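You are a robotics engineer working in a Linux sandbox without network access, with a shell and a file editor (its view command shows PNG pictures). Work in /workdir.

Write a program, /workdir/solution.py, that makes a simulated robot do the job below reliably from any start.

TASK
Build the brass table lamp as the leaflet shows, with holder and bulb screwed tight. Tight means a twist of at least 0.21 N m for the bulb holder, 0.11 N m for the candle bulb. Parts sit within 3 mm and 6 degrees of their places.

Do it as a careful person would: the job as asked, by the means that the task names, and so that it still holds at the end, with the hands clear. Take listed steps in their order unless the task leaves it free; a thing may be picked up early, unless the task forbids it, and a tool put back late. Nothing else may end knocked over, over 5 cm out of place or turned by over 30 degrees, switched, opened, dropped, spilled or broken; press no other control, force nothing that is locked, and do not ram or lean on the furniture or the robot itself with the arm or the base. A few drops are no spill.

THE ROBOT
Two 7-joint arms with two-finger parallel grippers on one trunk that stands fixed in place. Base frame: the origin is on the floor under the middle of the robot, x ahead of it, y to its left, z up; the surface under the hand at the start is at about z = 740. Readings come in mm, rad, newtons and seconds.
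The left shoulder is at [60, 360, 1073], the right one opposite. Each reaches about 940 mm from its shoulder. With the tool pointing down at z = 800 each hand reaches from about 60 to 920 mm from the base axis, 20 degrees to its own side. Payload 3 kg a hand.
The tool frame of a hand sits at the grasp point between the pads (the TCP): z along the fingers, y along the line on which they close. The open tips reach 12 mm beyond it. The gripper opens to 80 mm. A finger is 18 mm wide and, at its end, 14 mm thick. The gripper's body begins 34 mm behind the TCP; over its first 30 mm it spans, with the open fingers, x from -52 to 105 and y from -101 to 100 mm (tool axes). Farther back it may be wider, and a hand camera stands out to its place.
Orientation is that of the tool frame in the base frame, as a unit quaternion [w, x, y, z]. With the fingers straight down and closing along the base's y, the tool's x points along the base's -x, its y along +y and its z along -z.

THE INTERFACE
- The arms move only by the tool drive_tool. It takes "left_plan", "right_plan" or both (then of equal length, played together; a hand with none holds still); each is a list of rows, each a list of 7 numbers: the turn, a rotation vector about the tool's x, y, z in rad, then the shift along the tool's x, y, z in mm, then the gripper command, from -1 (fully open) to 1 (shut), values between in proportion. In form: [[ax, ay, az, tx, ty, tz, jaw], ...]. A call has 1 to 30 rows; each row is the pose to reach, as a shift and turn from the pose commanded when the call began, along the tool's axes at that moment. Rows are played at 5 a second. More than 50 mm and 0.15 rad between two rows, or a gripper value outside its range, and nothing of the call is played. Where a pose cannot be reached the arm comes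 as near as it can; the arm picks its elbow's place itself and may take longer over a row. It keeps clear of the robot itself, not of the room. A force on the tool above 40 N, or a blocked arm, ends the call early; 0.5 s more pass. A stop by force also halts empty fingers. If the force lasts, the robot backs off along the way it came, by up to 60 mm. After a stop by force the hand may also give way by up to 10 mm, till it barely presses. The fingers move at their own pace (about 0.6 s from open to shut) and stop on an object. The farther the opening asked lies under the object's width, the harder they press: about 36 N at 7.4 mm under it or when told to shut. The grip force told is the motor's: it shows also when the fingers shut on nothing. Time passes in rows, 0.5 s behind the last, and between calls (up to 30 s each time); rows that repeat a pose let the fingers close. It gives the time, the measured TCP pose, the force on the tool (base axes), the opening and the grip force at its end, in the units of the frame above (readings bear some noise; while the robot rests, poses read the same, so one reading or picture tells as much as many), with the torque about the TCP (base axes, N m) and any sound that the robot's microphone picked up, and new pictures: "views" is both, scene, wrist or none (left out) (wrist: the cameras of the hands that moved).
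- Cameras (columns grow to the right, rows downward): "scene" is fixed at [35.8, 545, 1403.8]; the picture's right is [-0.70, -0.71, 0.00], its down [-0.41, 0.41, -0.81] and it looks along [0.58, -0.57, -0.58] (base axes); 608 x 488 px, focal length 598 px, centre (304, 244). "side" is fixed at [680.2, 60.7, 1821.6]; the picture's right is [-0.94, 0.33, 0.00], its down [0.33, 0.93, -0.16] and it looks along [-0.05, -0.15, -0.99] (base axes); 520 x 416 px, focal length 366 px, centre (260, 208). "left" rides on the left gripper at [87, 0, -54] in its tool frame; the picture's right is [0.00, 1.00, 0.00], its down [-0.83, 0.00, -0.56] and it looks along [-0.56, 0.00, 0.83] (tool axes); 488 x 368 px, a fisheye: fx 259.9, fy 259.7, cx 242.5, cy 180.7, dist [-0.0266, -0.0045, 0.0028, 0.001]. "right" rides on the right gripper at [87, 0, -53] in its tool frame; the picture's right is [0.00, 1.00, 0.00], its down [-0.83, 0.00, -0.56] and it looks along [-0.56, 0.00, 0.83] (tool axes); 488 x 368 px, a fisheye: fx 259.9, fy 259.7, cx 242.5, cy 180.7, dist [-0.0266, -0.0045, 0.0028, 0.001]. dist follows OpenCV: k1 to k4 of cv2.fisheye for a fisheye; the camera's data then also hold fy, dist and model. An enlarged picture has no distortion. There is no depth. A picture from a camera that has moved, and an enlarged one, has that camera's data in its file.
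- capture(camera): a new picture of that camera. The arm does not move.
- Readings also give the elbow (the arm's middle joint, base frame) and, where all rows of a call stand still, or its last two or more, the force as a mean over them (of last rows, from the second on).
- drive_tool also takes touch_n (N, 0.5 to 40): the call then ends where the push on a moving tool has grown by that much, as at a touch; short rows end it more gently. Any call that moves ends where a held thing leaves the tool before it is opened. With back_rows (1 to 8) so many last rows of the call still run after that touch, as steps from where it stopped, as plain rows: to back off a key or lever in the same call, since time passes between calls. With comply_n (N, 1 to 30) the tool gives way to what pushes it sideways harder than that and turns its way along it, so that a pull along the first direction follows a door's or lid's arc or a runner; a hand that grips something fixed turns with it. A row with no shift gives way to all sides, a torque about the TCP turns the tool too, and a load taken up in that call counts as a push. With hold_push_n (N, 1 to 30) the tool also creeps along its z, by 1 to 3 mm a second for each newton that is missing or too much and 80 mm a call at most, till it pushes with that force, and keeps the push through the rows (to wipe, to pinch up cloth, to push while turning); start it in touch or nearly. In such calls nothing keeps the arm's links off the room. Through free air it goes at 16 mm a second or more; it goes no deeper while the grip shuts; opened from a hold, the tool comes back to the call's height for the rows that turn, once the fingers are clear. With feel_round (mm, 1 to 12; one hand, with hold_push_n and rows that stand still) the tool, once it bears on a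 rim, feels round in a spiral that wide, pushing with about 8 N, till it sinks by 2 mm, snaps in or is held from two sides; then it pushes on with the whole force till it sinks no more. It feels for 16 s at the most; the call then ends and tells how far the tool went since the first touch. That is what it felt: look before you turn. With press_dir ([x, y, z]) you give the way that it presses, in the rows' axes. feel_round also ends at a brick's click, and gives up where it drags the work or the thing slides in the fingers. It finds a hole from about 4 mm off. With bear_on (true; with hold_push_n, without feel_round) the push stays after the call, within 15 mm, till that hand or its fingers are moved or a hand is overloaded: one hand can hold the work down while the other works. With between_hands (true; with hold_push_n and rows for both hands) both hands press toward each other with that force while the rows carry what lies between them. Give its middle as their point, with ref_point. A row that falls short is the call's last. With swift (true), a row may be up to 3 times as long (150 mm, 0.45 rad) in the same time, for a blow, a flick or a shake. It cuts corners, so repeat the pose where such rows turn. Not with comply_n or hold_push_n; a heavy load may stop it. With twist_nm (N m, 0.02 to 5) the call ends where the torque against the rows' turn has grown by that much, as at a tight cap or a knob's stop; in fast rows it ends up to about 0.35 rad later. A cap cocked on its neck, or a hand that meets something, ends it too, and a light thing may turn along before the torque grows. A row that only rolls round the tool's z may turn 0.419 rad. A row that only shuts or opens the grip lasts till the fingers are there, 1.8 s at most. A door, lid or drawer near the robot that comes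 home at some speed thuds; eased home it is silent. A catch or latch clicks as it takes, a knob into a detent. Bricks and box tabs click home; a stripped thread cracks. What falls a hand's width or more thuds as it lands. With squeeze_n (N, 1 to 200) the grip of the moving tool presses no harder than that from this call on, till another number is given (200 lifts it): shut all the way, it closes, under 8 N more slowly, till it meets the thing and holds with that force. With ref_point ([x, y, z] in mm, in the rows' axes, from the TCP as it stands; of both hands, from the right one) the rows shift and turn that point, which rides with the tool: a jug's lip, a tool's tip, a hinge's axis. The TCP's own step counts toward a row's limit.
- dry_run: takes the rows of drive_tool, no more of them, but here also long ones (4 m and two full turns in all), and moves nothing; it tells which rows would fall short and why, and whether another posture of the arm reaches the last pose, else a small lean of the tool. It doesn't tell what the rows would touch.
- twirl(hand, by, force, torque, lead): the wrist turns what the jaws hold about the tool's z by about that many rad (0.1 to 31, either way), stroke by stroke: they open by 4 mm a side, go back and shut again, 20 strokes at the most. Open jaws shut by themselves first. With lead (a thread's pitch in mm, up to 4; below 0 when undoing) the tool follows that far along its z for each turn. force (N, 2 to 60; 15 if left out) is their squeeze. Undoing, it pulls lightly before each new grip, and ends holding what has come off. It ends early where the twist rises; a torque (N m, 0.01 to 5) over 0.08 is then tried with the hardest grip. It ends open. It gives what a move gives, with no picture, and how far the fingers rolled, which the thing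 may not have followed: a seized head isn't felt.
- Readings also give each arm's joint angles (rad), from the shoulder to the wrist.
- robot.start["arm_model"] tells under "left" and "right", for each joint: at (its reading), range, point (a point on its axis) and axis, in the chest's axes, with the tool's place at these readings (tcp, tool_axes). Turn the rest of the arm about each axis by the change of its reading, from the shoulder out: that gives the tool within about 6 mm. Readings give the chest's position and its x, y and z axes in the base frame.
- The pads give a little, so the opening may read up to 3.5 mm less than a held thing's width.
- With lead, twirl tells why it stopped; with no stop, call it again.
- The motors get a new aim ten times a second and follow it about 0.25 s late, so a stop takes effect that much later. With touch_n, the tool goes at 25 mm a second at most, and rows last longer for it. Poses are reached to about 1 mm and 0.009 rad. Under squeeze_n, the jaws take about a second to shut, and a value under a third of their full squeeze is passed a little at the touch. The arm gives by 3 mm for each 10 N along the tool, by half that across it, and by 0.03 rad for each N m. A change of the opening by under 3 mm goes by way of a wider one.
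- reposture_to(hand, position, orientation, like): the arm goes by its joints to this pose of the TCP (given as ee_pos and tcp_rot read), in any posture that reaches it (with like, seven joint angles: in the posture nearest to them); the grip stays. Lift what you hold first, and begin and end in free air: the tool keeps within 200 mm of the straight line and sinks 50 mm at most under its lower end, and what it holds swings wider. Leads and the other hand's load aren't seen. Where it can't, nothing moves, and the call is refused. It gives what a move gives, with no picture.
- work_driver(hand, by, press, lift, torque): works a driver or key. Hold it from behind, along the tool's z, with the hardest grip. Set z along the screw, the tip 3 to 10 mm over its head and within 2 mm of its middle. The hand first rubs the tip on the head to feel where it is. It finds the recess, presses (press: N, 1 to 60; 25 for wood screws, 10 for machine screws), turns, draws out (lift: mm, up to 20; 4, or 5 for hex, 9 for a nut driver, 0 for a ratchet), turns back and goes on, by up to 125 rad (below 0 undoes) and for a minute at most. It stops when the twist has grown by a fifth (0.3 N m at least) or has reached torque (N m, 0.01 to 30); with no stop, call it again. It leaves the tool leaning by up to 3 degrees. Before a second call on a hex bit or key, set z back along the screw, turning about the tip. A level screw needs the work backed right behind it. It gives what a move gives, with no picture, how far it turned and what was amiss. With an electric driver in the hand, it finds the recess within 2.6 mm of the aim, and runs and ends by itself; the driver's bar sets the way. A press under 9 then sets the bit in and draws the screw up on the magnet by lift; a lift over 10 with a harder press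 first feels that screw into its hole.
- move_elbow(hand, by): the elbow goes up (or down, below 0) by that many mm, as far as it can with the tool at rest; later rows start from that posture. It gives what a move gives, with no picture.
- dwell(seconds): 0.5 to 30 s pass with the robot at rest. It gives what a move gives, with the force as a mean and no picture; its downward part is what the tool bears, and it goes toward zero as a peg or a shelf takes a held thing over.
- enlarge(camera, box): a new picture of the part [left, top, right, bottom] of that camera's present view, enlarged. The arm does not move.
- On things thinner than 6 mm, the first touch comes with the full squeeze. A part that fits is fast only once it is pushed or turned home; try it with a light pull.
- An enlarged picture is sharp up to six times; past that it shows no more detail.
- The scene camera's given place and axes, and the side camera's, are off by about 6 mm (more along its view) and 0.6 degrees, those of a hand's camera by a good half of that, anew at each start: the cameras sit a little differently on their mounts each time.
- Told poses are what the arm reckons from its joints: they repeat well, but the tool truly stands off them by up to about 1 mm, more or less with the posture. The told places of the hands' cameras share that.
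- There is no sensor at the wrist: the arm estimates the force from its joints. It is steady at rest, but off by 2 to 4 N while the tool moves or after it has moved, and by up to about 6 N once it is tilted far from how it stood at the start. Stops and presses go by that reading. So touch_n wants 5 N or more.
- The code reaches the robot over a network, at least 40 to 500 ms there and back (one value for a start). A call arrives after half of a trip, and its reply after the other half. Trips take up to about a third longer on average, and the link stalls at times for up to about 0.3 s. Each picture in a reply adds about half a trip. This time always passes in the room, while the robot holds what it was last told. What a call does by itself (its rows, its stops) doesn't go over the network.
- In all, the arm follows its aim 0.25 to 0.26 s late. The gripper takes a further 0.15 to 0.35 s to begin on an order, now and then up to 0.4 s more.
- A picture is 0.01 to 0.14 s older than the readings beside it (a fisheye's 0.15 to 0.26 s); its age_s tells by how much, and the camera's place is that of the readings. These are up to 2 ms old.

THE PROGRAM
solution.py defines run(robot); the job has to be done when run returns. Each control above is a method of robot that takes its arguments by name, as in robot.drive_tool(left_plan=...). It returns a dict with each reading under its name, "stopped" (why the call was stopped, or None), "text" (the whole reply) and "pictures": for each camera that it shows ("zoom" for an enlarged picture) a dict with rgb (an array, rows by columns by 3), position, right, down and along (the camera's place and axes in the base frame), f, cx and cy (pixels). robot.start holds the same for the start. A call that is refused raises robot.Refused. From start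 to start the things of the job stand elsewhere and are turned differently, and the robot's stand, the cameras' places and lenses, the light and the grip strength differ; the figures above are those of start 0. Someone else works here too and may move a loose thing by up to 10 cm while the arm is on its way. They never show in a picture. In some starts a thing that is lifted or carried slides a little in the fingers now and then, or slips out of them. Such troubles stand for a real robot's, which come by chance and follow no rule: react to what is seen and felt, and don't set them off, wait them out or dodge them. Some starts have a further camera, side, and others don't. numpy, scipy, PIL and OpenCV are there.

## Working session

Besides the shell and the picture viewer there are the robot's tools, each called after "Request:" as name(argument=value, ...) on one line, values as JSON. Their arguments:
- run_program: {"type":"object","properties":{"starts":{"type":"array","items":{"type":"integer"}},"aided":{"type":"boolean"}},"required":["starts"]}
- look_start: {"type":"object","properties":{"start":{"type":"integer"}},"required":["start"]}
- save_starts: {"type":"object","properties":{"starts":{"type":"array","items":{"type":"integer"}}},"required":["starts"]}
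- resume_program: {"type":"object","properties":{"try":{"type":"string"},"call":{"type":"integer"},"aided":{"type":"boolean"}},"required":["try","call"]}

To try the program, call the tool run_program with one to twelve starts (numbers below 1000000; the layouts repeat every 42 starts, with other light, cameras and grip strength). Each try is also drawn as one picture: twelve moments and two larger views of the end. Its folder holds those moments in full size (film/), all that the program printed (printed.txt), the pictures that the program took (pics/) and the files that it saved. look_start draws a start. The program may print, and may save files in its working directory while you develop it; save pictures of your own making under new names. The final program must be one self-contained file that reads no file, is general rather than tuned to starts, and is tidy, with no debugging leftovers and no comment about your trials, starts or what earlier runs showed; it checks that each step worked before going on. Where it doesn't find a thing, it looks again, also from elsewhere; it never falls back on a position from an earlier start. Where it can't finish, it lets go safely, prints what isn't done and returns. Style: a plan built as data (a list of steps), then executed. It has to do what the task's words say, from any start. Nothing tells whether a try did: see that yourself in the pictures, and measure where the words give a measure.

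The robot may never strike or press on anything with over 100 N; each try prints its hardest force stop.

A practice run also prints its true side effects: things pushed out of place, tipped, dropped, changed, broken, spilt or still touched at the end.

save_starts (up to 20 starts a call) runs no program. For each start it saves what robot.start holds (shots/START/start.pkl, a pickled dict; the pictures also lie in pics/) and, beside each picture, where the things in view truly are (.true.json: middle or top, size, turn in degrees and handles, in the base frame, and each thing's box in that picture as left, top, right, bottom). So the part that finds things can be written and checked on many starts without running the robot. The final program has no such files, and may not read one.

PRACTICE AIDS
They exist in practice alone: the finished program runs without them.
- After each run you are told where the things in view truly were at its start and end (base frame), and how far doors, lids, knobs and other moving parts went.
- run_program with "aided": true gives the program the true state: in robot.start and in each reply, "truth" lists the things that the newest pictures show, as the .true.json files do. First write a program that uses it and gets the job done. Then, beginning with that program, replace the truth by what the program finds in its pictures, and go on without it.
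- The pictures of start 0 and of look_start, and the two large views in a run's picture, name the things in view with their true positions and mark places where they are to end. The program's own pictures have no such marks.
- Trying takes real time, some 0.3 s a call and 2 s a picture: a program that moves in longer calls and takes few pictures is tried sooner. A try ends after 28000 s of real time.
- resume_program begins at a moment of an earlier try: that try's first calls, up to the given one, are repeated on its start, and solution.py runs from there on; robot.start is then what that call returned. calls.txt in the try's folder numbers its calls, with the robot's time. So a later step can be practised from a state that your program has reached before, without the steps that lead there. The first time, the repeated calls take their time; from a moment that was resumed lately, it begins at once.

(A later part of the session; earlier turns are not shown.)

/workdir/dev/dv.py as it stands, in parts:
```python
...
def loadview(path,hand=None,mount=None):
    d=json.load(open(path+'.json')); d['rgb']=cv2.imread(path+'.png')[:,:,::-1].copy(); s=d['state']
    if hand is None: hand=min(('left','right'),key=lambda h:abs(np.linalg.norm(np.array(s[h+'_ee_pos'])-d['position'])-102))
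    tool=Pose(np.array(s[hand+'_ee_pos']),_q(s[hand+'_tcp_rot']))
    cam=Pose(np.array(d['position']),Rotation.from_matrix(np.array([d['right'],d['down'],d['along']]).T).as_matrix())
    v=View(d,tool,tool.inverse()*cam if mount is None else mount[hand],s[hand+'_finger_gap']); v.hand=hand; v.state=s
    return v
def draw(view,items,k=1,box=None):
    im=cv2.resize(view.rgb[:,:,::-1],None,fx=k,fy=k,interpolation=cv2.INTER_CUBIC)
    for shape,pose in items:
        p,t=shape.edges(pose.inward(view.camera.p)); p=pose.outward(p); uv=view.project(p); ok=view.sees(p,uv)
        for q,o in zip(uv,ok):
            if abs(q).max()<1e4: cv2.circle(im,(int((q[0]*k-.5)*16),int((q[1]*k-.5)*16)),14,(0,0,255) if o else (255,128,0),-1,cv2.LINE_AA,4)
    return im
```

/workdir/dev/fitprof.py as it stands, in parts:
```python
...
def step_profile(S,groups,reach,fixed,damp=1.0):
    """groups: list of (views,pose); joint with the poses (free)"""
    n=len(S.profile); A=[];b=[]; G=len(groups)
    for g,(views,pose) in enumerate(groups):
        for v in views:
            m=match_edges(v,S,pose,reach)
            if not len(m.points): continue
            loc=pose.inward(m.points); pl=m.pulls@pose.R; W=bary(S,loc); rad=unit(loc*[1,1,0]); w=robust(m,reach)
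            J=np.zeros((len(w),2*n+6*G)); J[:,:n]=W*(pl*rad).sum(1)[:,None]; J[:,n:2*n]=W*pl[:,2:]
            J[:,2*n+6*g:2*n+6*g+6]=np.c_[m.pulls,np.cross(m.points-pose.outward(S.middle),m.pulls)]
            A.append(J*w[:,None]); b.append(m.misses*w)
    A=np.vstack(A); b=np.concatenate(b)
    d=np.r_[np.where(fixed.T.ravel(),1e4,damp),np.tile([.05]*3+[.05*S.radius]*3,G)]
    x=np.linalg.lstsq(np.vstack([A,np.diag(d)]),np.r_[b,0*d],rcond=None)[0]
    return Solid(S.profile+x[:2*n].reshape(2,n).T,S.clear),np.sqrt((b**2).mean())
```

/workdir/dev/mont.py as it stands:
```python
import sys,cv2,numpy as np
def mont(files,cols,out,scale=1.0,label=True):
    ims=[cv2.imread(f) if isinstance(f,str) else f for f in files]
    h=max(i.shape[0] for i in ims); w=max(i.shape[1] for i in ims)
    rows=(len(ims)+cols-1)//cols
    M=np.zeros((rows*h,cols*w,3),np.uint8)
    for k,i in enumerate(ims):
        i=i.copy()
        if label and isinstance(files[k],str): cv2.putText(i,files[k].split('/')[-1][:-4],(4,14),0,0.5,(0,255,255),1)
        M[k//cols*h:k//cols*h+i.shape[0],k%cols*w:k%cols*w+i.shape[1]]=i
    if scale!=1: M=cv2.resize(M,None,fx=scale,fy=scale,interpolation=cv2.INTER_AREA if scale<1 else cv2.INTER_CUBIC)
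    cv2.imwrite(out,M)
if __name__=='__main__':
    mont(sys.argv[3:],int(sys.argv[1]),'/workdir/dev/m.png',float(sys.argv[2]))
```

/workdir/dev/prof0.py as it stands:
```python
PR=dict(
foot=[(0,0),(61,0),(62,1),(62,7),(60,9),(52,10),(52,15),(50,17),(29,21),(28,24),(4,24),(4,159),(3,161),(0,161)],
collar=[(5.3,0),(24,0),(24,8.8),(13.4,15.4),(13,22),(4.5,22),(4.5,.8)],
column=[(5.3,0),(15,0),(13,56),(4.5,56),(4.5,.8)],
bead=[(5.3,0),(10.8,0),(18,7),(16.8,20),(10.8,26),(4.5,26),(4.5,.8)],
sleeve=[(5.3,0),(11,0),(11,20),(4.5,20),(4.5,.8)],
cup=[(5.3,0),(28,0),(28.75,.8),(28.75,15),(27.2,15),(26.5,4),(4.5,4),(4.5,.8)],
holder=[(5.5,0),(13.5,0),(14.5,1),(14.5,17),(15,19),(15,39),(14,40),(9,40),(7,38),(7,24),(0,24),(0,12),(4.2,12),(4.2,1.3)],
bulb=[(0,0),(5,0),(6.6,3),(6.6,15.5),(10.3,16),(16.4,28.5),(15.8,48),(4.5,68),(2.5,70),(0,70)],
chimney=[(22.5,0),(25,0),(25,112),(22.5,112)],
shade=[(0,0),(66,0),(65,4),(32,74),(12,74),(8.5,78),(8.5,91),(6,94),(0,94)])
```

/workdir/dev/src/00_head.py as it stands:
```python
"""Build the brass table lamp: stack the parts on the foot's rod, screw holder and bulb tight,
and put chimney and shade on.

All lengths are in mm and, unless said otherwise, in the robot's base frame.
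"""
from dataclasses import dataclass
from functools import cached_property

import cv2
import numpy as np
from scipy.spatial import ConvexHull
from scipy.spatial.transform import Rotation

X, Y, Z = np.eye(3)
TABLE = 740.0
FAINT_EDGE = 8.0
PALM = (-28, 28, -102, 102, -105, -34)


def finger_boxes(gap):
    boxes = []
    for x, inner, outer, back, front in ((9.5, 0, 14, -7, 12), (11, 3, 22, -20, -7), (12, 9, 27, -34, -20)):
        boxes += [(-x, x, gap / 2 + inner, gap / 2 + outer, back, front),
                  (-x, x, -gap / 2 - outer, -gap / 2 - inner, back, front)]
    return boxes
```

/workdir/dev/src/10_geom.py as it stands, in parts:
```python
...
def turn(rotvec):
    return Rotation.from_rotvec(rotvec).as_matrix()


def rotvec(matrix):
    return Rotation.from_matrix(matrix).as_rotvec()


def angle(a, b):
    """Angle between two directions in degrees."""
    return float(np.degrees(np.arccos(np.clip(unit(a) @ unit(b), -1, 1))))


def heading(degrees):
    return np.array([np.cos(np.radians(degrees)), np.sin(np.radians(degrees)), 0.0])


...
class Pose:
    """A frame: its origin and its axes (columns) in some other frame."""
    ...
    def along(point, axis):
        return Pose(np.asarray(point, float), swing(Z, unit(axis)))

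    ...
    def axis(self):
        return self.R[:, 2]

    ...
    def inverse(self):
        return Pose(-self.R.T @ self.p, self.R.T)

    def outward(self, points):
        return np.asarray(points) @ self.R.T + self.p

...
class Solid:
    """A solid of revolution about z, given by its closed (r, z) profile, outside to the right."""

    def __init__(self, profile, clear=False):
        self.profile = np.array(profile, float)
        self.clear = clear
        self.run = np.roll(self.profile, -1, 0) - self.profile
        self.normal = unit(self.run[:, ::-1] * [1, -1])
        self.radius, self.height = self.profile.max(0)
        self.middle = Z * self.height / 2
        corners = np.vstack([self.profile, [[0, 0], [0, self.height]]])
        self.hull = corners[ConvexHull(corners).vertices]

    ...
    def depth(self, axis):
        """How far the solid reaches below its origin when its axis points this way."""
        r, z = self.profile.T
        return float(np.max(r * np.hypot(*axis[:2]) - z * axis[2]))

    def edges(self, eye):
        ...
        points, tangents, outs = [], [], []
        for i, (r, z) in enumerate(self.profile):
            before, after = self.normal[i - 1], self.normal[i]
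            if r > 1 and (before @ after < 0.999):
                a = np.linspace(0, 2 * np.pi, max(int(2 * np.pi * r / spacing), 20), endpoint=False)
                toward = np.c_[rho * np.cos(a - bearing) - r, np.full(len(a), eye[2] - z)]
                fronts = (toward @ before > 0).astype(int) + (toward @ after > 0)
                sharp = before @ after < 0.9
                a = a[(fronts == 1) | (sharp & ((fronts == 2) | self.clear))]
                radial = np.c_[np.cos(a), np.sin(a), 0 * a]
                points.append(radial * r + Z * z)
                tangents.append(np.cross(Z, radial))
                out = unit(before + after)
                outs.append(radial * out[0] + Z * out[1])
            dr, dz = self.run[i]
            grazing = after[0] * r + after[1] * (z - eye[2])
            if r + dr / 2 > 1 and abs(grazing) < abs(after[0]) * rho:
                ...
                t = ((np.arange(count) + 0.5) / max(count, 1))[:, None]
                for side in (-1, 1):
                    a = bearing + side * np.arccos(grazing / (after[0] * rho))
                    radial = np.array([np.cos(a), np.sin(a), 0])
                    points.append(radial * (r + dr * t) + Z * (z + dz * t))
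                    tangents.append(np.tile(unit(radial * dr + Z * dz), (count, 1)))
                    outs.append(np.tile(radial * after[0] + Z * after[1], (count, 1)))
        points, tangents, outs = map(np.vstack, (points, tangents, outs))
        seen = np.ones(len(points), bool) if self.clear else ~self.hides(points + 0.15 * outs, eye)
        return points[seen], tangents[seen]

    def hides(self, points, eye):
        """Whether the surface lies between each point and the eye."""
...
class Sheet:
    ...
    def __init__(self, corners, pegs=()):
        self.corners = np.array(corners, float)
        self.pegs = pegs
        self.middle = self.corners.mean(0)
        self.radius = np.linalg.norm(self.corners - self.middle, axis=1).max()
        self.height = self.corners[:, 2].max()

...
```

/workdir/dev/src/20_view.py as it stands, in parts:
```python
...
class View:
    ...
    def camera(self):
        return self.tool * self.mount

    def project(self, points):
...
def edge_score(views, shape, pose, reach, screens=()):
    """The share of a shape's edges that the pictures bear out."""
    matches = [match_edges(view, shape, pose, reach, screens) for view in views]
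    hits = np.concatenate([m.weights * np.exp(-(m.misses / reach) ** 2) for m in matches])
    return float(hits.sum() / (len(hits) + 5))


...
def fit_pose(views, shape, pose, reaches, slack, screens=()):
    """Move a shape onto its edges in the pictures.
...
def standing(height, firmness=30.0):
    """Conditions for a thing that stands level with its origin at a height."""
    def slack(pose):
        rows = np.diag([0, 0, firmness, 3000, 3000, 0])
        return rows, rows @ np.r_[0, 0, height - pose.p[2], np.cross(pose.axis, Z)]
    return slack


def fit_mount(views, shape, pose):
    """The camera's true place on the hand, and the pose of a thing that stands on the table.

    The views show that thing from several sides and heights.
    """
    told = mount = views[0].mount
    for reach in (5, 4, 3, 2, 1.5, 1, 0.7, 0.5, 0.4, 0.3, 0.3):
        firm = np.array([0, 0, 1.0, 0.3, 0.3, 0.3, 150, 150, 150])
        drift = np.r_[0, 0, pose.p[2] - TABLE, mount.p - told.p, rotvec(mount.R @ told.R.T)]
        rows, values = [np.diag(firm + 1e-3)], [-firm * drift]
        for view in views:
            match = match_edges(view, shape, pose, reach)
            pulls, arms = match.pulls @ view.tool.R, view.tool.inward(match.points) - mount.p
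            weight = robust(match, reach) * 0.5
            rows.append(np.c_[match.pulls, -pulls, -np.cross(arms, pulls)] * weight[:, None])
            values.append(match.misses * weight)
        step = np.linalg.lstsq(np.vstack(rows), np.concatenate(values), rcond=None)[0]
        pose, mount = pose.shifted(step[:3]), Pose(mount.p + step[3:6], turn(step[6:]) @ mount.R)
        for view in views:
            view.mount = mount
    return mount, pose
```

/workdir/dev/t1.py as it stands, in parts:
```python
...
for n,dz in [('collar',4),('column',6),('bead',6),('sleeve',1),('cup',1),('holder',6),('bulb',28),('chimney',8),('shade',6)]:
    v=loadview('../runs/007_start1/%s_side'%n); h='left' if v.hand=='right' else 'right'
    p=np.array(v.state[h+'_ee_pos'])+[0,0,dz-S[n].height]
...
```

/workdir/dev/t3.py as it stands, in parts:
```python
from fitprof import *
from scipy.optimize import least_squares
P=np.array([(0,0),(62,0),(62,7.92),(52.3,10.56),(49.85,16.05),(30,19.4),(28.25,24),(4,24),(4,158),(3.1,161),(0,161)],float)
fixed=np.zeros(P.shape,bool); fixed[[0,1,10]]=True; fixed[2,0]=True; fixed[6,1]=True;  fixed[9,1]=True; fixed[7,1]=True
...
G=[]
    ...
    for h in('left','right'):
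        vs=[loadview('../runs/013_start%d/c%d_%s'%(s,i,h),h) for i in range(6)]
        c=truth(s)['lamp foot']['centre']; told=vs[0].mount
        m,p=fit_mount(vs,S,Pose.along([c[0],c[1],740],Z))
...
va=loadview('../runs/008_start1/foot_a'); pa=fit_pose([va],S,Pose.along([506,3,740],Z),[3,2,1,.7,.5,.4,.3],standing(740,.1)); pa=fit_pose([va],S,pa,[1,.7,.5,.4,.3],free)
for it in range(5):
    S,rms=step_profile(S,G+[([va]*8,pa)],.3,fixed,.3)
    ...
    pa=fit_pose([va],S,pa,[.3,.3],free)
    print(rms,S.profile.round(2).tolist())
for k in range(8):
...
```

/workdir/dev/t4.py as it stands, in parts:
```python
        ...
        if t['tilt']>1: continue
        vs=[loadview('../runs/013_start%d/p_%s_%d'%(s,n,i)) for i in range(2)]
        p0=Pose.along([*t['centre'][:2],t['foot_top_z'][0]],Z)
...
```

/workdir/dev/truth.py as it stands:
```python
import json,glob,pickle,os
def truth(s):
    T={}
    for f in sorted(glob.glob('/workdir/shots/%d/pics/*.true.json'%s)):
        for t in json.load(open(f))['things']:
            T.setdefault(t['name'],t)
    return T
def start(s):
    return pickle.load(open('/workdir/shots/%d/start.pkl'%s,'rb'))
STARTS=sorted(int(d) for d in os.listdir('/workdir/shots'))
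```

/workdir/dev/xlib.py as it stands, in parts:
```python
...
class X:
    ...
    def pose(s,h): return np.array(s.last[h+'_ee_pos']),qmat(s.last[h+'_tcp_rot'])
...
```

```bash
cd /workdir/dev; cat > t5.py <<'EOF'
from fitprof import *
S=Solid([(0,0),(62,0),(62,8.4),(52.55,11),(50,16.25),(30.2,19.9),(28.4,24),(3.85,24),(3.85,159.2),(3.1,161),(0,161)])
for d in sorted(glob.glob('../runs/01[34]_start*')):
    s=int(d.split('start')[1]); c=truth(s)['lamp foot']['centre']; p0=Pose.along([c[0],c[1],740],Z)
    for pre in 'zs':
      o=[]
      for h in ('left','right'):
        for a,b in ((0,1),(2,3)):
            vs=[loadview('%s/%s%d_%s'%(d,pre,i,h),h) for i in (a,b)]
            ps=[fit_pose([v],S,p0,[6,4,3,3,2,2,1.5,1,1,.7,.7,.5,.5,.5],standing(740,0)) for v in vs]
            sc=[edge_score([v],S,p,.5) for v,p in zip(vs,ps)]
            if min(sc)<.25: continue
            loc=[p.outward(Z*15)-v.camera.p for p,v in zip(ps,vs)]; bb=vs[1].camera.p-vs[0].camera.p
            o.append('%.3f dz %.1f %.1f'%((loc[0]-loc[1])[1]/bb[1],ps[0].p[2]-740,ps[1].p[2]-740))
      if o: print(s,pre,o)
EOF
time python3 t5.py
```

```text
13 s ['0.994 dz -6.8 -11.8']
18 s ['1.013 dz -8.0 -5.3', '1.013 dz -7.3 -6.7', '1.014 dz -0.9 -3.4', '1.019 dz -1.3 -2.2']
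2 s ['1.019 dz -7.4 -5.9', '1.021 dz -13.6 -14.4']
20 s ['1.007 dz -6.8 -5.4', '1.004 dz -7.3 -5.9', '1.005 dz -13.8 -13.2', '1.013 dz -11.6 -13.3']
0 s ['1.016 dz -10.3 -6.6', '1.017 dz -7.3 -7.2', '1.015 dz -5.8 -4.9', '1.012 dz -4.3 -10.3']
15 s ['1.006 dz -8.3 -9.2']
16 s ['1.018 dz -4.0 -6.5', '1.025 dz -8.8 -8.1', '1.013 dz -4.0 -1.0', '0.983 dz 4.9 -4.9']
22 z ['1.020 dz -7.7 -3.9', '0.953 dz -3.6 17.3']
22 s ['1.003 dz -6.3 -6.2', '1.018 dz -5.9 -6.7']
26 s ['1.019 dz -12.9 -12.2', '1.020 dz -14.9 -13.4', '1.016 dz -9.4 -6.5', '1.025 dz -10.6 -10.4']
31 z ['1.011 dz -7.9 -5.9']
31 s ['1.015 dz -12.7 -11.6', '0.993 dz -12.2 -2.2', '1.013 dz -8.1 -7.5', '1.026 dz -10.6 -10.4']
36 s ['0.992 dz -7.2 -9.4', '1.011 dz -8.3 -5.7', '1.015 dz -6.5 -9.2']
37 z ['1.141 dz -5.8 -49.9']
37 s ['1.040 dz -12.2 -18.4', '1.012 dz -4.0 -6.0', '1.018 dz -7.5 -5.7']
4 s ['1.018 dz -2.4 -0.6', '1.008 dz -4.1 -5.1', '1.015 dz -4.9 -3.7', '1.009 dz -4.9 -6.5']
41 z ['1.013 dz 1.3 0.8']
41 s ['1.012 dz 2.0 -0.2', '1.014 dz 1.5 -0.9', '1.024 dz -4.7 -5.8', '1.008 dz -9.1 -10.0']
5 z ['1.014 dz -10.5 -11.6', '1.120 dz -10.4 -59.5']
5 s ['1.016 dz -12.4 -14.4', '1.021 dz -13.6 -13.2', '1.012 dz -6.6 -7.4', '0.989 dz -3.6 -10.8']
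9 z ['1.006 dz 0.9 3.7']
9 s ['1.016 dz -10.8 -14.2', '1.002 dz 0.7 1.9', '1.016 dz -2.3 -2.7']
real	0m11.809s
user	0m11.828s
sys	0m0.160s
```

```bash
cd /workdir/dev; sed -i 's/^P=np.array.*/P=np.array([(0,0),(61,0),(61,8.4),(51.7,11),(49.2,16.25),(29.7,19.9),(27.9,24),(3.85,24),(3.85,159.2),(3.1,161),(0,161)],float)/; s/range(5):/range(15):/; s/    print(rms,S.profile.round(2).tolist())/    if it%3==2: print(rms,S.profile.round(2).tolist())/' t3.py; cat >> t3.py <<'EOF'
mont([draw(va,[(S,pa)],2),draw(G[3][0][0],[(S,G[3][1])],2)],2,'m.png')
EOF
time python3 t3.py
```

```text
0.0941529347602287 [[0.0, 0.0], [61.0, 0.0], [61.0, 9.02], [51.82, 11.57], [49.24, 16.55], [29.81, 20.3], [28.01, 24.0], [3.71, 24.0], [3.78, 159.12], [3.02, 161.0], [0.0, 161.0]]
0.09093514845528637 [[0.0, 0.0], [61.0, 0.0], [61.0, 9.44], [51.85, 11.98], [49.26, 16.86], [29.84, 20.69], [28.04, 24.0], [3.7, 24.0], [3.8, 159.07], [3.02, 161.0], [0.0, 161.0]]
0.08987566124689816 [[0.0, 0.0], [61.0, 0.0], [61.0, 9.62], [51.85, 12.16], [49.26, 17.0], [29.84, 20.85], [28.04, 24.0], [3.69, 24.0], [3.8, 159.05], [3.03, 161.0], [0.0, 161.0]]
0.08964060646828799 [[0.0, 0.0], [61.0, 0.0], [61.0, 9.65], [51.85, 12.2], [49.25, 17.04], [29.84, 20.88], [28.04, 24.0], [3.69, 24.0], [3.8, 159.06], [3.03, 161.0], [0.0, 161.0]]
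0.08963918565737841 [[0.0, 0.0], [61.0, 0.0], [61.0, 9.65], [51.85, 12.2], [49.25, 17.04], [29.84, 20.89], [28.04, 24.0], [3.69, 24.0], [3.8, 159.05], [3.03, 161.0], [0.0, 161.0]]
2 left dp [-1.98  1.1   1.28] dr [-0.32 -0.    0.27] z 741.69 scale -1.1 rms [0.39 0.28 0.39 0.38 0.57] score 0.7
2 left dp [-1.01  1.11 -1.87] dr [-0.32 -0.    0.27] z 741.14 scale 0.0 rms [0.37 0.26 0.69 0.38 0.57] score 0.7
2 right dp [ 2.39  2.19 -5.99] dr [-0.07 -0.22  0.36] z 742.99 scale -0.9 rms [0.23 0.36 0.49 0.29 0.57] score 0.69
2 right dp [ 3.22  2.22 -8.67] dr [-0.07 -0.22  0.35] z 742.58 scale 0.0 rms [0.21 0.37 0.66 0.29 0.57] score 0.69
13 left dp [ 2.32 -2.98 -3.33] dr [-0.09 -0.14 -0.33] z 741.38 scale -0.16 rms [0.58 0.3  0.64 0.27 0.87] score 0.71
13 left dp [ 2.47 -2.99 -3.82] dr [-0.09 -0.14 -0.33] z 741.32 scale 0.0 rms [0.58 0.3  0.64 0.27 0.87] score 0.71
13 right dp [ 1.64  3.48 -4.37] dr [ 0.11 -0.12  0.15] z 739.9 scale 0.37 rms [0.44 0.68 0.22 1.14 0.73] score 0.64
13 right dp [ 1.31  3.47 -3.26] dr [ 0.11 -0.12  0.15] z 740.03 scale 0.0 rms [0.44 0.68 0.3  1.14 0.73] score 0.64
18 left dp [-4.49 -1.17 -0.5 ] dr [-0.21 -0.29 -0.28] z 739.68 scale -0.42 rms [0.37 0.28 0.35 0.39 0.13] score 0.7
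18 left dp [-4.13 -1.18 -1.73] dr [-0.21 -0.29 -0.28] z 739.5 scale 0.0 rms [0.38 0.28 0.4  0.39 0.13] score 0.7
18 right dp [-2.8  -2.59  5.23] dr [-0.35  0.29 -0.03] z 740.02 scale -0.3 rms [0.36 0.31 0.39 0.9  0.36] score 0.65
18 right dp [-2.55 -2.61  4.34] dr [-0.35  0.29 -0.03] z 739.93 scale 0.0 rms [0.36 0.31 0.42 0.9  0.36] score 0.65
20 left dp [-0.84  3.48  1.24] dr [-0.2  -0.31 -0.49] z 739.96 scale -0.28 rms [0.3  0.29 0.43 0.2  0.26] score 0.69
20 left dp [-0.6   3.49  0.39] dr [-0.2  -0.31 -0.49] z 739.86 scale 0.0 rms [0.3  0.29 0.45 0.2  0.26] score 0.69
20 right dp [ 5.24  1.45 -6.06] dr [ 0.13  0.22 -0.06] z 740.32 scale -0.44 rms [0.47 0.67 0.63 0.81 1.03] score 0.66
20 right dp [ 5.66  1.46 -7.39] dr [ 0.13  0.22 -0.06] z 740.15 scale 0.0 rms [0.47 0.67 0.66 0.81 1.03] score 0.66
real	0m13.358s
user	0m17.771s
sys	0m0.825s
```

View /workdir/dev/m.png

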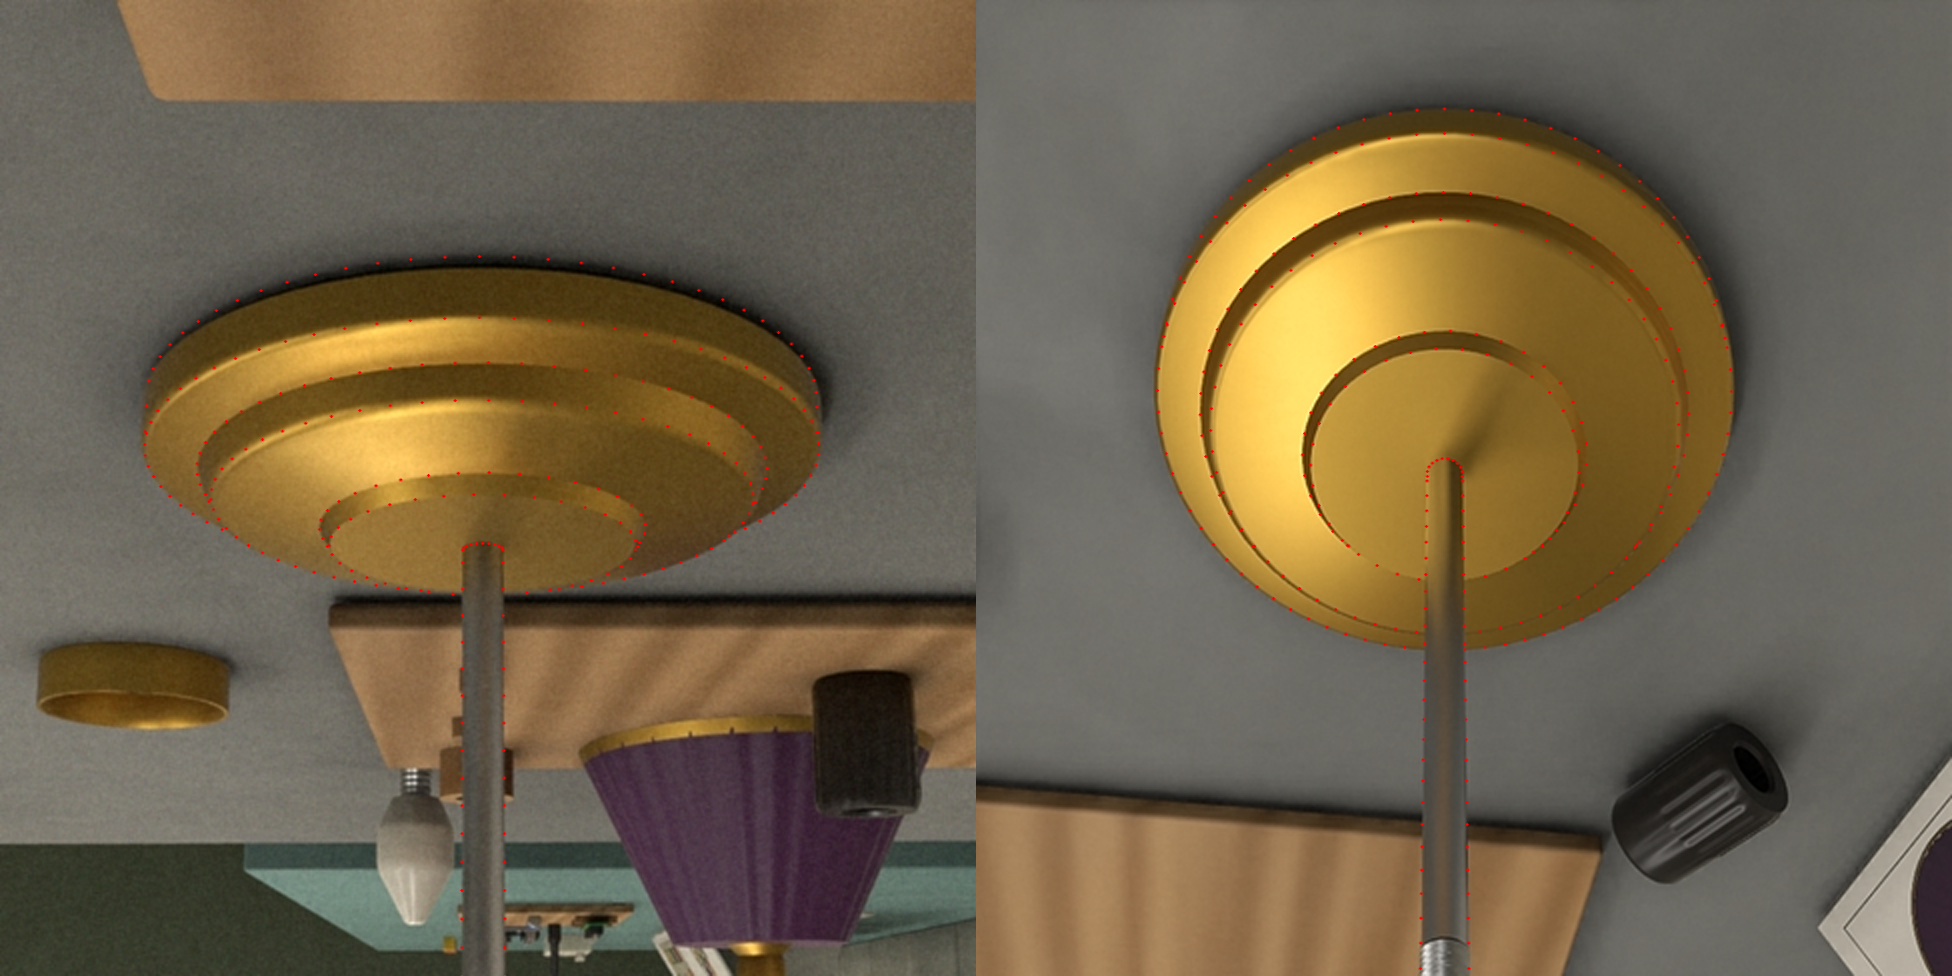

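```bash
cd /workdir/dev; python3 - <<'EOF'
s=open('src/20_view.py').read()
i=s.index('def fit_mount')
s=s[:i]+'''def fit_mount(views, poses):
    """The camera's true place on the hand, from where each view sees the same upright thing."""
    told = views[0].mount
    seen = [view.camera.inverse() * pose for view, pose in zip(views, poses)]

    def mount(x):
        return Pose(told.p + x[:3], turn(x[3:6]) @ told.R)

    def misfit(x):
        placed = [view.tool * mount(x) * pose for view, pose in zip(views, seen)]
        return np.concatenate([0.13 * x[:3], 65 * x[3:6]]
                              + [np.r_[pose.p - [*x[6:], TABLE], 130 * pose.axis[:2]] for pose in placed])

    return mount(least_squares(misfit, np.r_[np.zeros(6), poses[0].p[:2]], loss="soft_l1").x)
'''
open('src/20_view.py','w').write(s)
s=open('src/00_head.py').read().replace('from scipy.spatial import ConvexHull','from scipy.optimize import least_squares\nfrom scipy.spatial import ConvexHull')
open('src/00_head.py','w').write(s)
s=open('prof0.py').read()
import re
s=re.sub(r'foot=\[.*\],\n','foot=[(0,1.5),(60.8,1.5),(60.8,9.65),(51.7,12.2),(49.1,17.05),(29.75,20.9),(27.95,24),(3.75,24),(3.75,159),(3,161),(0,161)],\n',s)
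open('prof0.py','w').write(s)
EOF
cat > t6.py <<'EOF'
from fitprof import *
from prof0 import PR
import pickle
S=Solid(PR['foot']); M={}
for s in (2,13,18,20):
    for h in('left','right'):
        vs=[loadview('../runs/013_start%d/c%d_%s'%(s,i,h),h) for i in range(6)]
        c=truth(s)['lamp foot']['centre']; told=vs[0].mount; p0=Pose.along([c[0]+3,c[1]-2,740],Z)
        ps=[fit_pose([v],S,fit_pose([v],S,p0,[8,6,4,3,2,1.5,1,1],standing(740,.1)),[1,.7,.5,.4,.3,.3],free) for v in vs]
        m=fit_mount(vs,ps); M[s,h]=(m.p,m.R)
        w=np.array([(v.tool*m*v.camera.inverse()*p).p for v,p in zip(vs,ps)])-[c[0],c[1],740]
        print(s,h,m.p-told.p,np.degrees(rotvec(m.R@told.R.T)),w.mean(0),w.std(0),[round(edge_score([v],S,p,.3),2) for v,p in zip(vs,ps)])
        for sub in ([0,2,4,5],[0,1,3,5]):
            m2=fit_mount([vs[i] for i in sub],[ps[i] for i in sub]); print('     ',m2.p-m.p,np.degrees(rotvec(m2.R@m.R.T)))
pickle.dump(M,open('mounts.pkl','wb'))
EOF
time python3 t6.py
```

```text
2 left [-1.51  0.9   0.16] [-0.32  0.04  0.11] [-1.03  0.02  0.08] [0.4  0.28 0.6 ] [0.7, 0.7, 0.72, 0.6, 0.72, 0.74]
      [-0.28 -0.28 -0.09] [ 0.05  0.03 -0.29]
      [0.31 0.29 0.01] [ 0.03 -0.01  0.08]
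2 right [ 2.82  1.75 -5.22] [-0.09 -0.18  0.11] [-0.22  0.18  0.14] [0.34 0.45 0.67] [0.65, 0.71, 0.71, 0.6, 0.69, 0.72]
      [-0.01 -0.24 -0.03] [ 0.01 -0.03 -0.18]
      [-0.22  0.09  0.07] [0.01 0.05 0.02]
13 left [ 1.74 -2.52 -1.77] [-0.05 -0.06 -0.21] [-0.26 -0.26  0.14] [0.65 0.29 0.72] [0.66, 0.69, 0.79, 0.63, 0.71, 0.72]
      [ 0.12  0.27 -0.24] [-0.02 -0.05  0.16]
      [-0.26 -0.41  0.32] [-0.04  0.05  0.04]
13 right [ 1.04  3.1  -2.18] [ 0.06 -0.12  0.13] [-0.36  1.3  -0.02] [0.45 0.72 0.49] [0.55, 0.65, 0.69, 0.56, 0.65, 0.7]
      [-0.19 -0.2  -0.41] [ 0.01  0.07 -0.06]
      [-0.04 -0.34  0.21] [-0.02  0.   -0.09]
18 left [-4.76 -1.17 -1.28] [-0.24 -0.22 -0.17] [-0.24 -0.27  0.  ] [0.36 0.29 0.4 ] [0.67, 0.68, 0.77, 0.61, 0.72, 0.75]
      [ 0.    0.01 -0.2 ] [ 0.   -0.01  0.05]
      [-0.02  0.24  0.03] [0.01 0.01 0.06]
18 right [-2.59 -2.44  5.32] [-0.34  0.25  0.03] [-0.46  0.13  0.02] [0.4  0.35 0.39] [0.55, 0.65, 0.77, 0.55, 0.66, 0.72]
      [-0.08 -0.11 -0.24] [ 0.01  0.02 -0.09]
      [-0.03  0.22  0.09] [0.02 0.03 0.1 ]
20 left [-1.04  3.78  1.16] [-0.19 -0.28 -0.31] [-0.36 -0.49  0.03] [0.31 0.32 0.47] [0.64, 0.67, 0.76, 0.58, 0.73, 0.75]
      [ 0.03 -0.1  -0.22] [-0.05 -0.    0.09]
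      [-0.29  0.62  0.17] [0.06 0.03 0.2 ]
20 right [ 5.89  1.52 -5.95] [ 0.13  0.12 -0.04] [-0.27  0.74  0.  ] [0.49 0.73 0.75] [0.56, 0.64, 0.78, 0.56, 0.69, 0.74]
      [ 0.05 -0.25 -0.44] [-0.06 -0.   -0.01]
      [0.16 0.29 0.31] [0.03 0.02 0.11]
real	0m2.991s
user	0m3.082s
sys	0m0.068s
```

```bash
cd /workdir/dev; cat >> dv.py <<'EOF'
import pickle
def mounts(s):
    M=pickle.load(open('/workdir/dev/mounts.pkl','rb')); return {h:Pose(*M[s,h]) for h in('left','right')}
def crop(view,im,shape,pose,k=1,size=400,pad=1.25):
    uv=view.project(pose.outward(shape.corners))*k; c=(uv.max(0)+uv.min(0))/2; w=(uv.max(0)-uv.min(0)).max()*pad
    A=np.array([[size/w,0,size/2-c[0]*size/w],[0,size/w,size/2-c[1]*size/w]]); return cv2.warpAffine(im,A,(size,size),flags=cv2.INTER_CUBIC)
EOF
python3 mont.py 5 .8 ../runs/013_start13/p_{collar,column,bead,sleeve,cup,holder,bulb,chimney,shade}_0.png ../runs/013_start18/p_chimney_0.png ../runs/013_start2/p_{column,holder,chimney,shade}_0.png ../runs/013_start20/p_bead_0.png
```

```text
(no output)
```

View /workdir/dev/m.png

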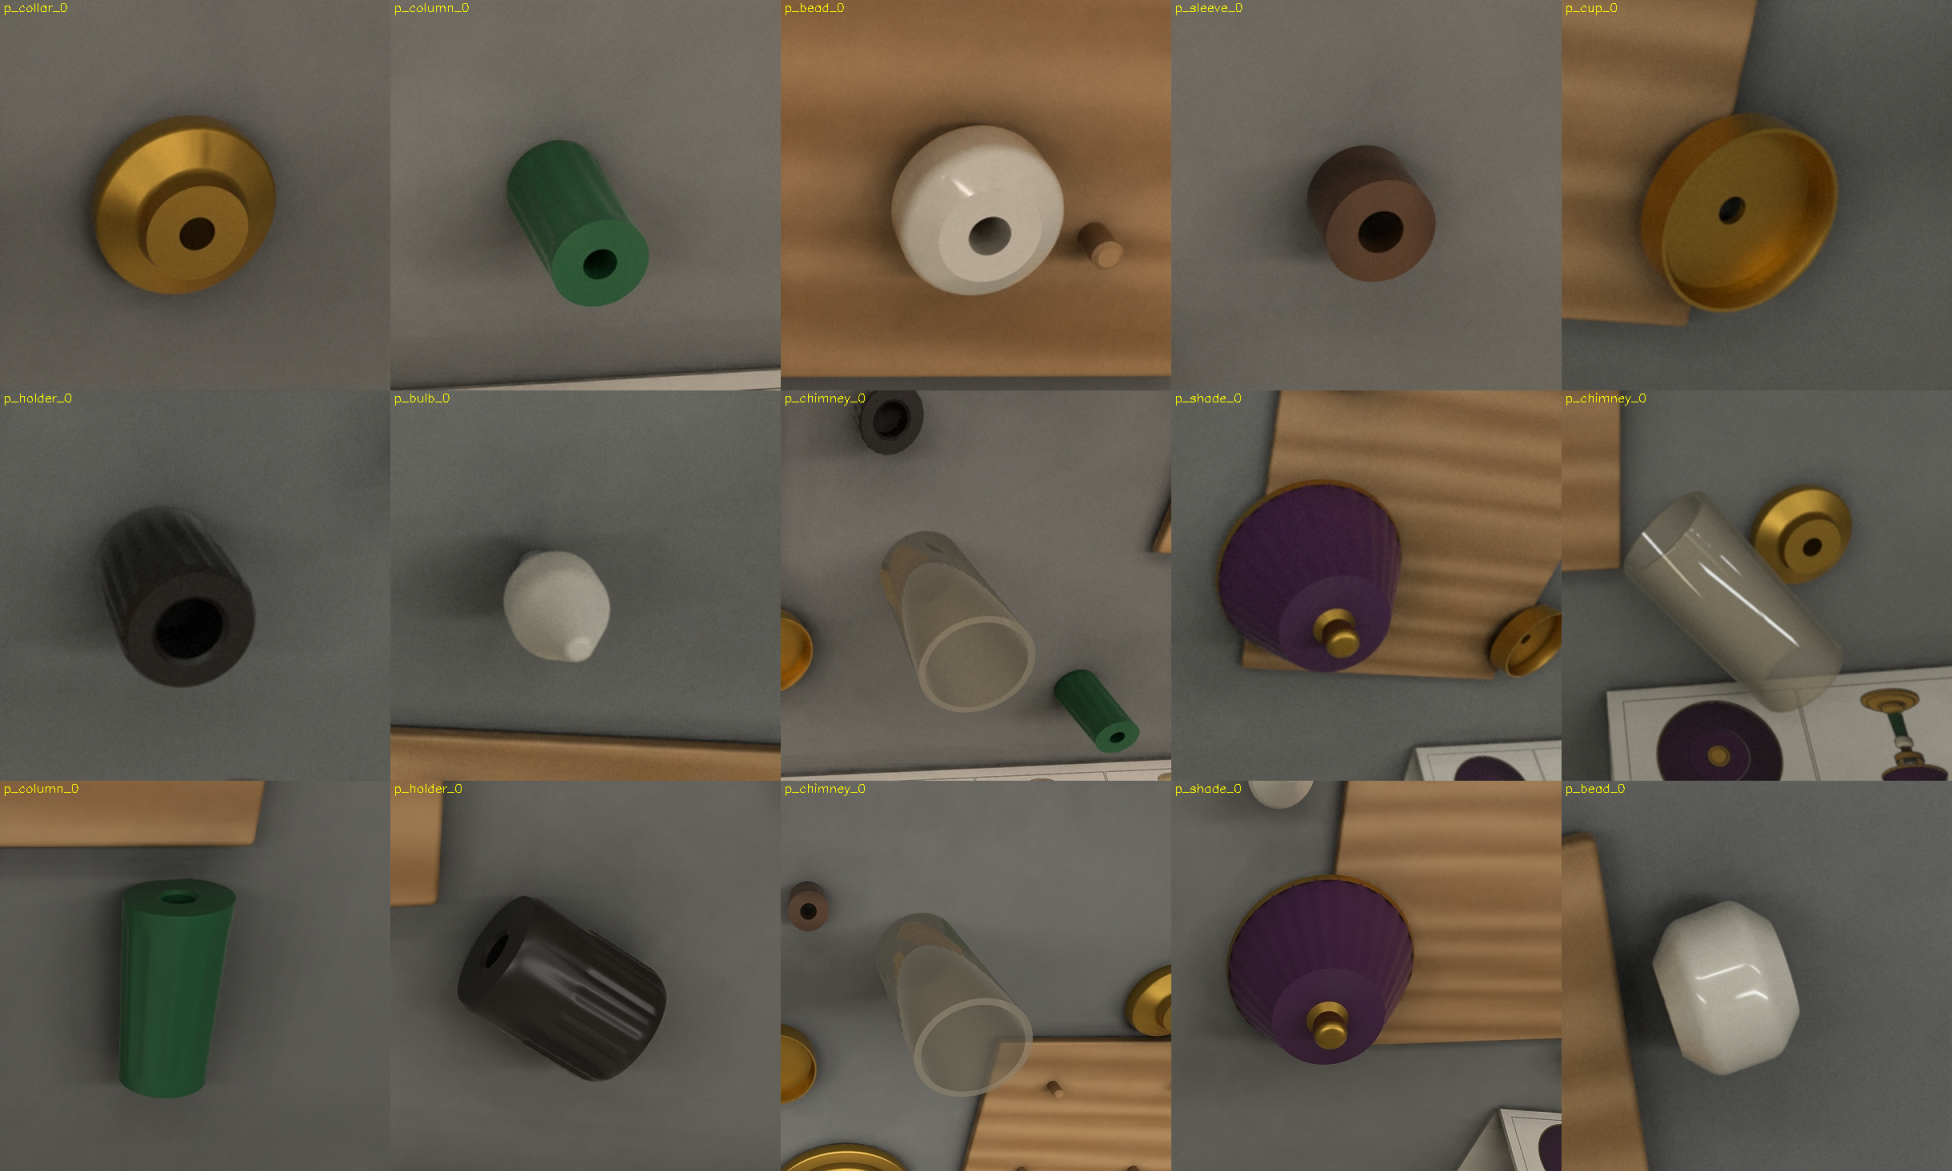

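```bash
cd /workdir/dev; python3 - <<'EOF'
s=open('src/10_geom.py').read()
s=s.replace('def __init__(self, profile, clear=False):','def __init__(self, profile):').replace('        self.clear = clear\n','')
s=s.replace('(sharp & ((fronts == 2) | self.clear))','(sharp & (fronts == 2))').replace('seen = np.ones(len(points), bool) if self.clear else ~self.hides(points + 0.15 * outs, eye)','seen = ~self.hides(points + 0.15 * outs, eye)')
open('src/10_geom.py','w').write(s)
s=open('fitprof.py').read().replace(',S.clear)',')'); open('fitprof.py','w').write(s)
EOF
cat > t7.py <<'EOF'
from fitprof import *
from prof0 import PR
PR['shade']=[(0,0),(66,0),(64.5,4),(31.5,74),(12,74),(12,76),(8.2,76),(8.2,92),(6.5,94),(0,94)]
DZ=dict([('collar',4),('column',6),('bead',6),('sleeve',1),('cup',1),('holder',6),('bulb',28),('chimney',8),('shade',6)])
ims=[]
for n in sys.argv[1:]:
    S=Solid(PR[n]); G=[]
    for s in (2,13,18,20):
        t={k.split()[-1]:v for k,v in truth(s).items()}[n]; M=mounts(s)
        vs=[loadview('../runs/013_start%d/p_%s_%d'%(s,n,i),mount=M) for i in range(2)]
        c=np.array(t['centre']); best=None
        for a in (range(0,360,20) if t['tilt']>2 else [0]):
            ax=turn(heading(a)*np.radians(t['tilt']))@Z; p=fit_pose(vs,S,Pose.along(c-ax*S.height/2,ax),[3,3,2,2,1.5,1,.7,.5,.4,.3],free); sc=edge_score(vs,S,p,.4)
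            if best is None or sc>best[0]: best=sc,p
        G.append([vs,best[1],c])
    v=loadview('../runs/007_start1/%s_side'%n); h='left' if v.hand=='right' else 'right'
    p=np.array(v.state[h+'_ee_pos'])+[0,0,DZ[n]-S.height]
    G.append([[v,v],fit_pose([v],S,Pose.along(p,Z),[3,2,1.5,1,.7,.5,.4,.3,.3],free),p+S.middle])
    P=S.profile; fixed=np.zeros(P.shape,bool); fixed[:,0]=P[:,0]==0; fixed[:,1]=(P[:,1]==0)|(P[:,1]==S.height)
    for reach in (.7,.5,.5,.4,.3,.3,.25,.25,.25,.25):
        S,rms=step_profile(S,[g[:2] for g in G],reach,fixed,1.)
        for g in G: g[1]=fit_pose(g[0],S,g[1],[reach]*2,free)
    print(n,round(rms,3),S.profile.round(2).tolist())
    for vs,p,c in G:
        print('   ',p.outward(S.middle)-c,round(angle(p.axis,Z),1),'low',round(p.p[2]-S.depth(p.axis),1),round(edge_score(vs,S,p,.3),2))
        ims.append(crop(vs[0],draw(vs[0],[(S,p)],2),S,p,2,390))
mont(ims,5,'m.png')
EOF
time python3 t7.py collar column bead sleeve cup
```

```text
collar 0.079 [[5.39, -0.0], [23.56, 0.0], [23.65, 9.19], [14.18, 14.66], [12.97, 22.0], [4.48, 22.0], [4.34, 0.8]]
    [-0.07  0.56  2.24] 0.7 low 741.9 0.4
    [ 2.02  1.47 -4.39] 0.4 low 735.4 0.44
    [ 0.11  0.25 -1.  ] 3.0 low 737.8 0.4
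    [-0.55  0.56  1.19] 0.7 low 740.9 0.4
    [ 1.55 -2.53  0.2 ] 1.7 low 1102.2 0.51
column 0.073 [[4.37, 0.0], [14.82, -0.0], [12.94, 56.0], [4.52, 56.0], [4.5, 0.68]]
    [ 0.21 -1.02 -0.88] 93.6 low 737.4 0.45
    [ 0.58 -0.26 -0.31] 0.0 low 739.7 0.56
    [ 0.41  1.01 -2.4 ] 0.3 low 737.5 0.65
    [-0.05  0.47 -1.49] 92.1 low 737.5 0.65
    [1.54 1.09 0.67] 0.8 low 1071.0 0.69
bead 0.074 [[5.28, -0.0], [11.18, -0.0], [17.77, 6.8], [17.65, 19.8], [10.93, 26.0], [4.48, 26.0], [4.54, 0.8]]
    [ 0.17  0.02 -0.96] 3.9 low 738.3 0.37
    [ 0.52  0.68 -0.63] 4.4 low 748.6 0.36
    [ 0.37 -0.18 -1.11] 0.3 low 738.8 0.55
    [ 0.35 -0.52 -1.28] 88.0 low 737.7 0.56
    [ 1.52 -0.51  0.31] 0.4 low 1101.0 0.4
sleeve 0.058 [[5.3, -0.0], [11.02, -0.0], [11.01, 20.0], [4.52, 20.0], [3.39, 0.83]]
    [ 0.02  0.17 -1.92] 0.1 low 738.1 0.79
    [ 1.15  1.37 -2.17] 0.1 low 737.8 0.76
    [ 0.45  0.19 -1.25] 0.1 low 738.7 0.75
    [ 0.98  1.85 -1.35] 0.8 low 738.5 0.45
    [ 1.55  3.11 -3.01] 1.9 low 1098.4 0.77
cup 0.084 [[5.55, 0.0], [27.81, 0.0], [28.73, 0.11], [28.96, 15.0], [27.76, 15.0], [26.42, 3.72], [4.51, 4.0], [4.65, 2.04]]
    [0.73 0.39 0.24] 0.1 low 739.7 0.71
    [0.32 1.18 1.36] 17.4 low 741.7 0.38
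    [ 1.76  0.29 -2.75] 3.0 low 735.3 0.43
    [ 0.76  1.29 -0.58] 2.5 low 737.7 0.44
    [-0.42 -2.63 -0.23] 1.5 low 1104.1 0.67
real	0m7.104s
user	0m10.076s
sys	0m0.084s
```

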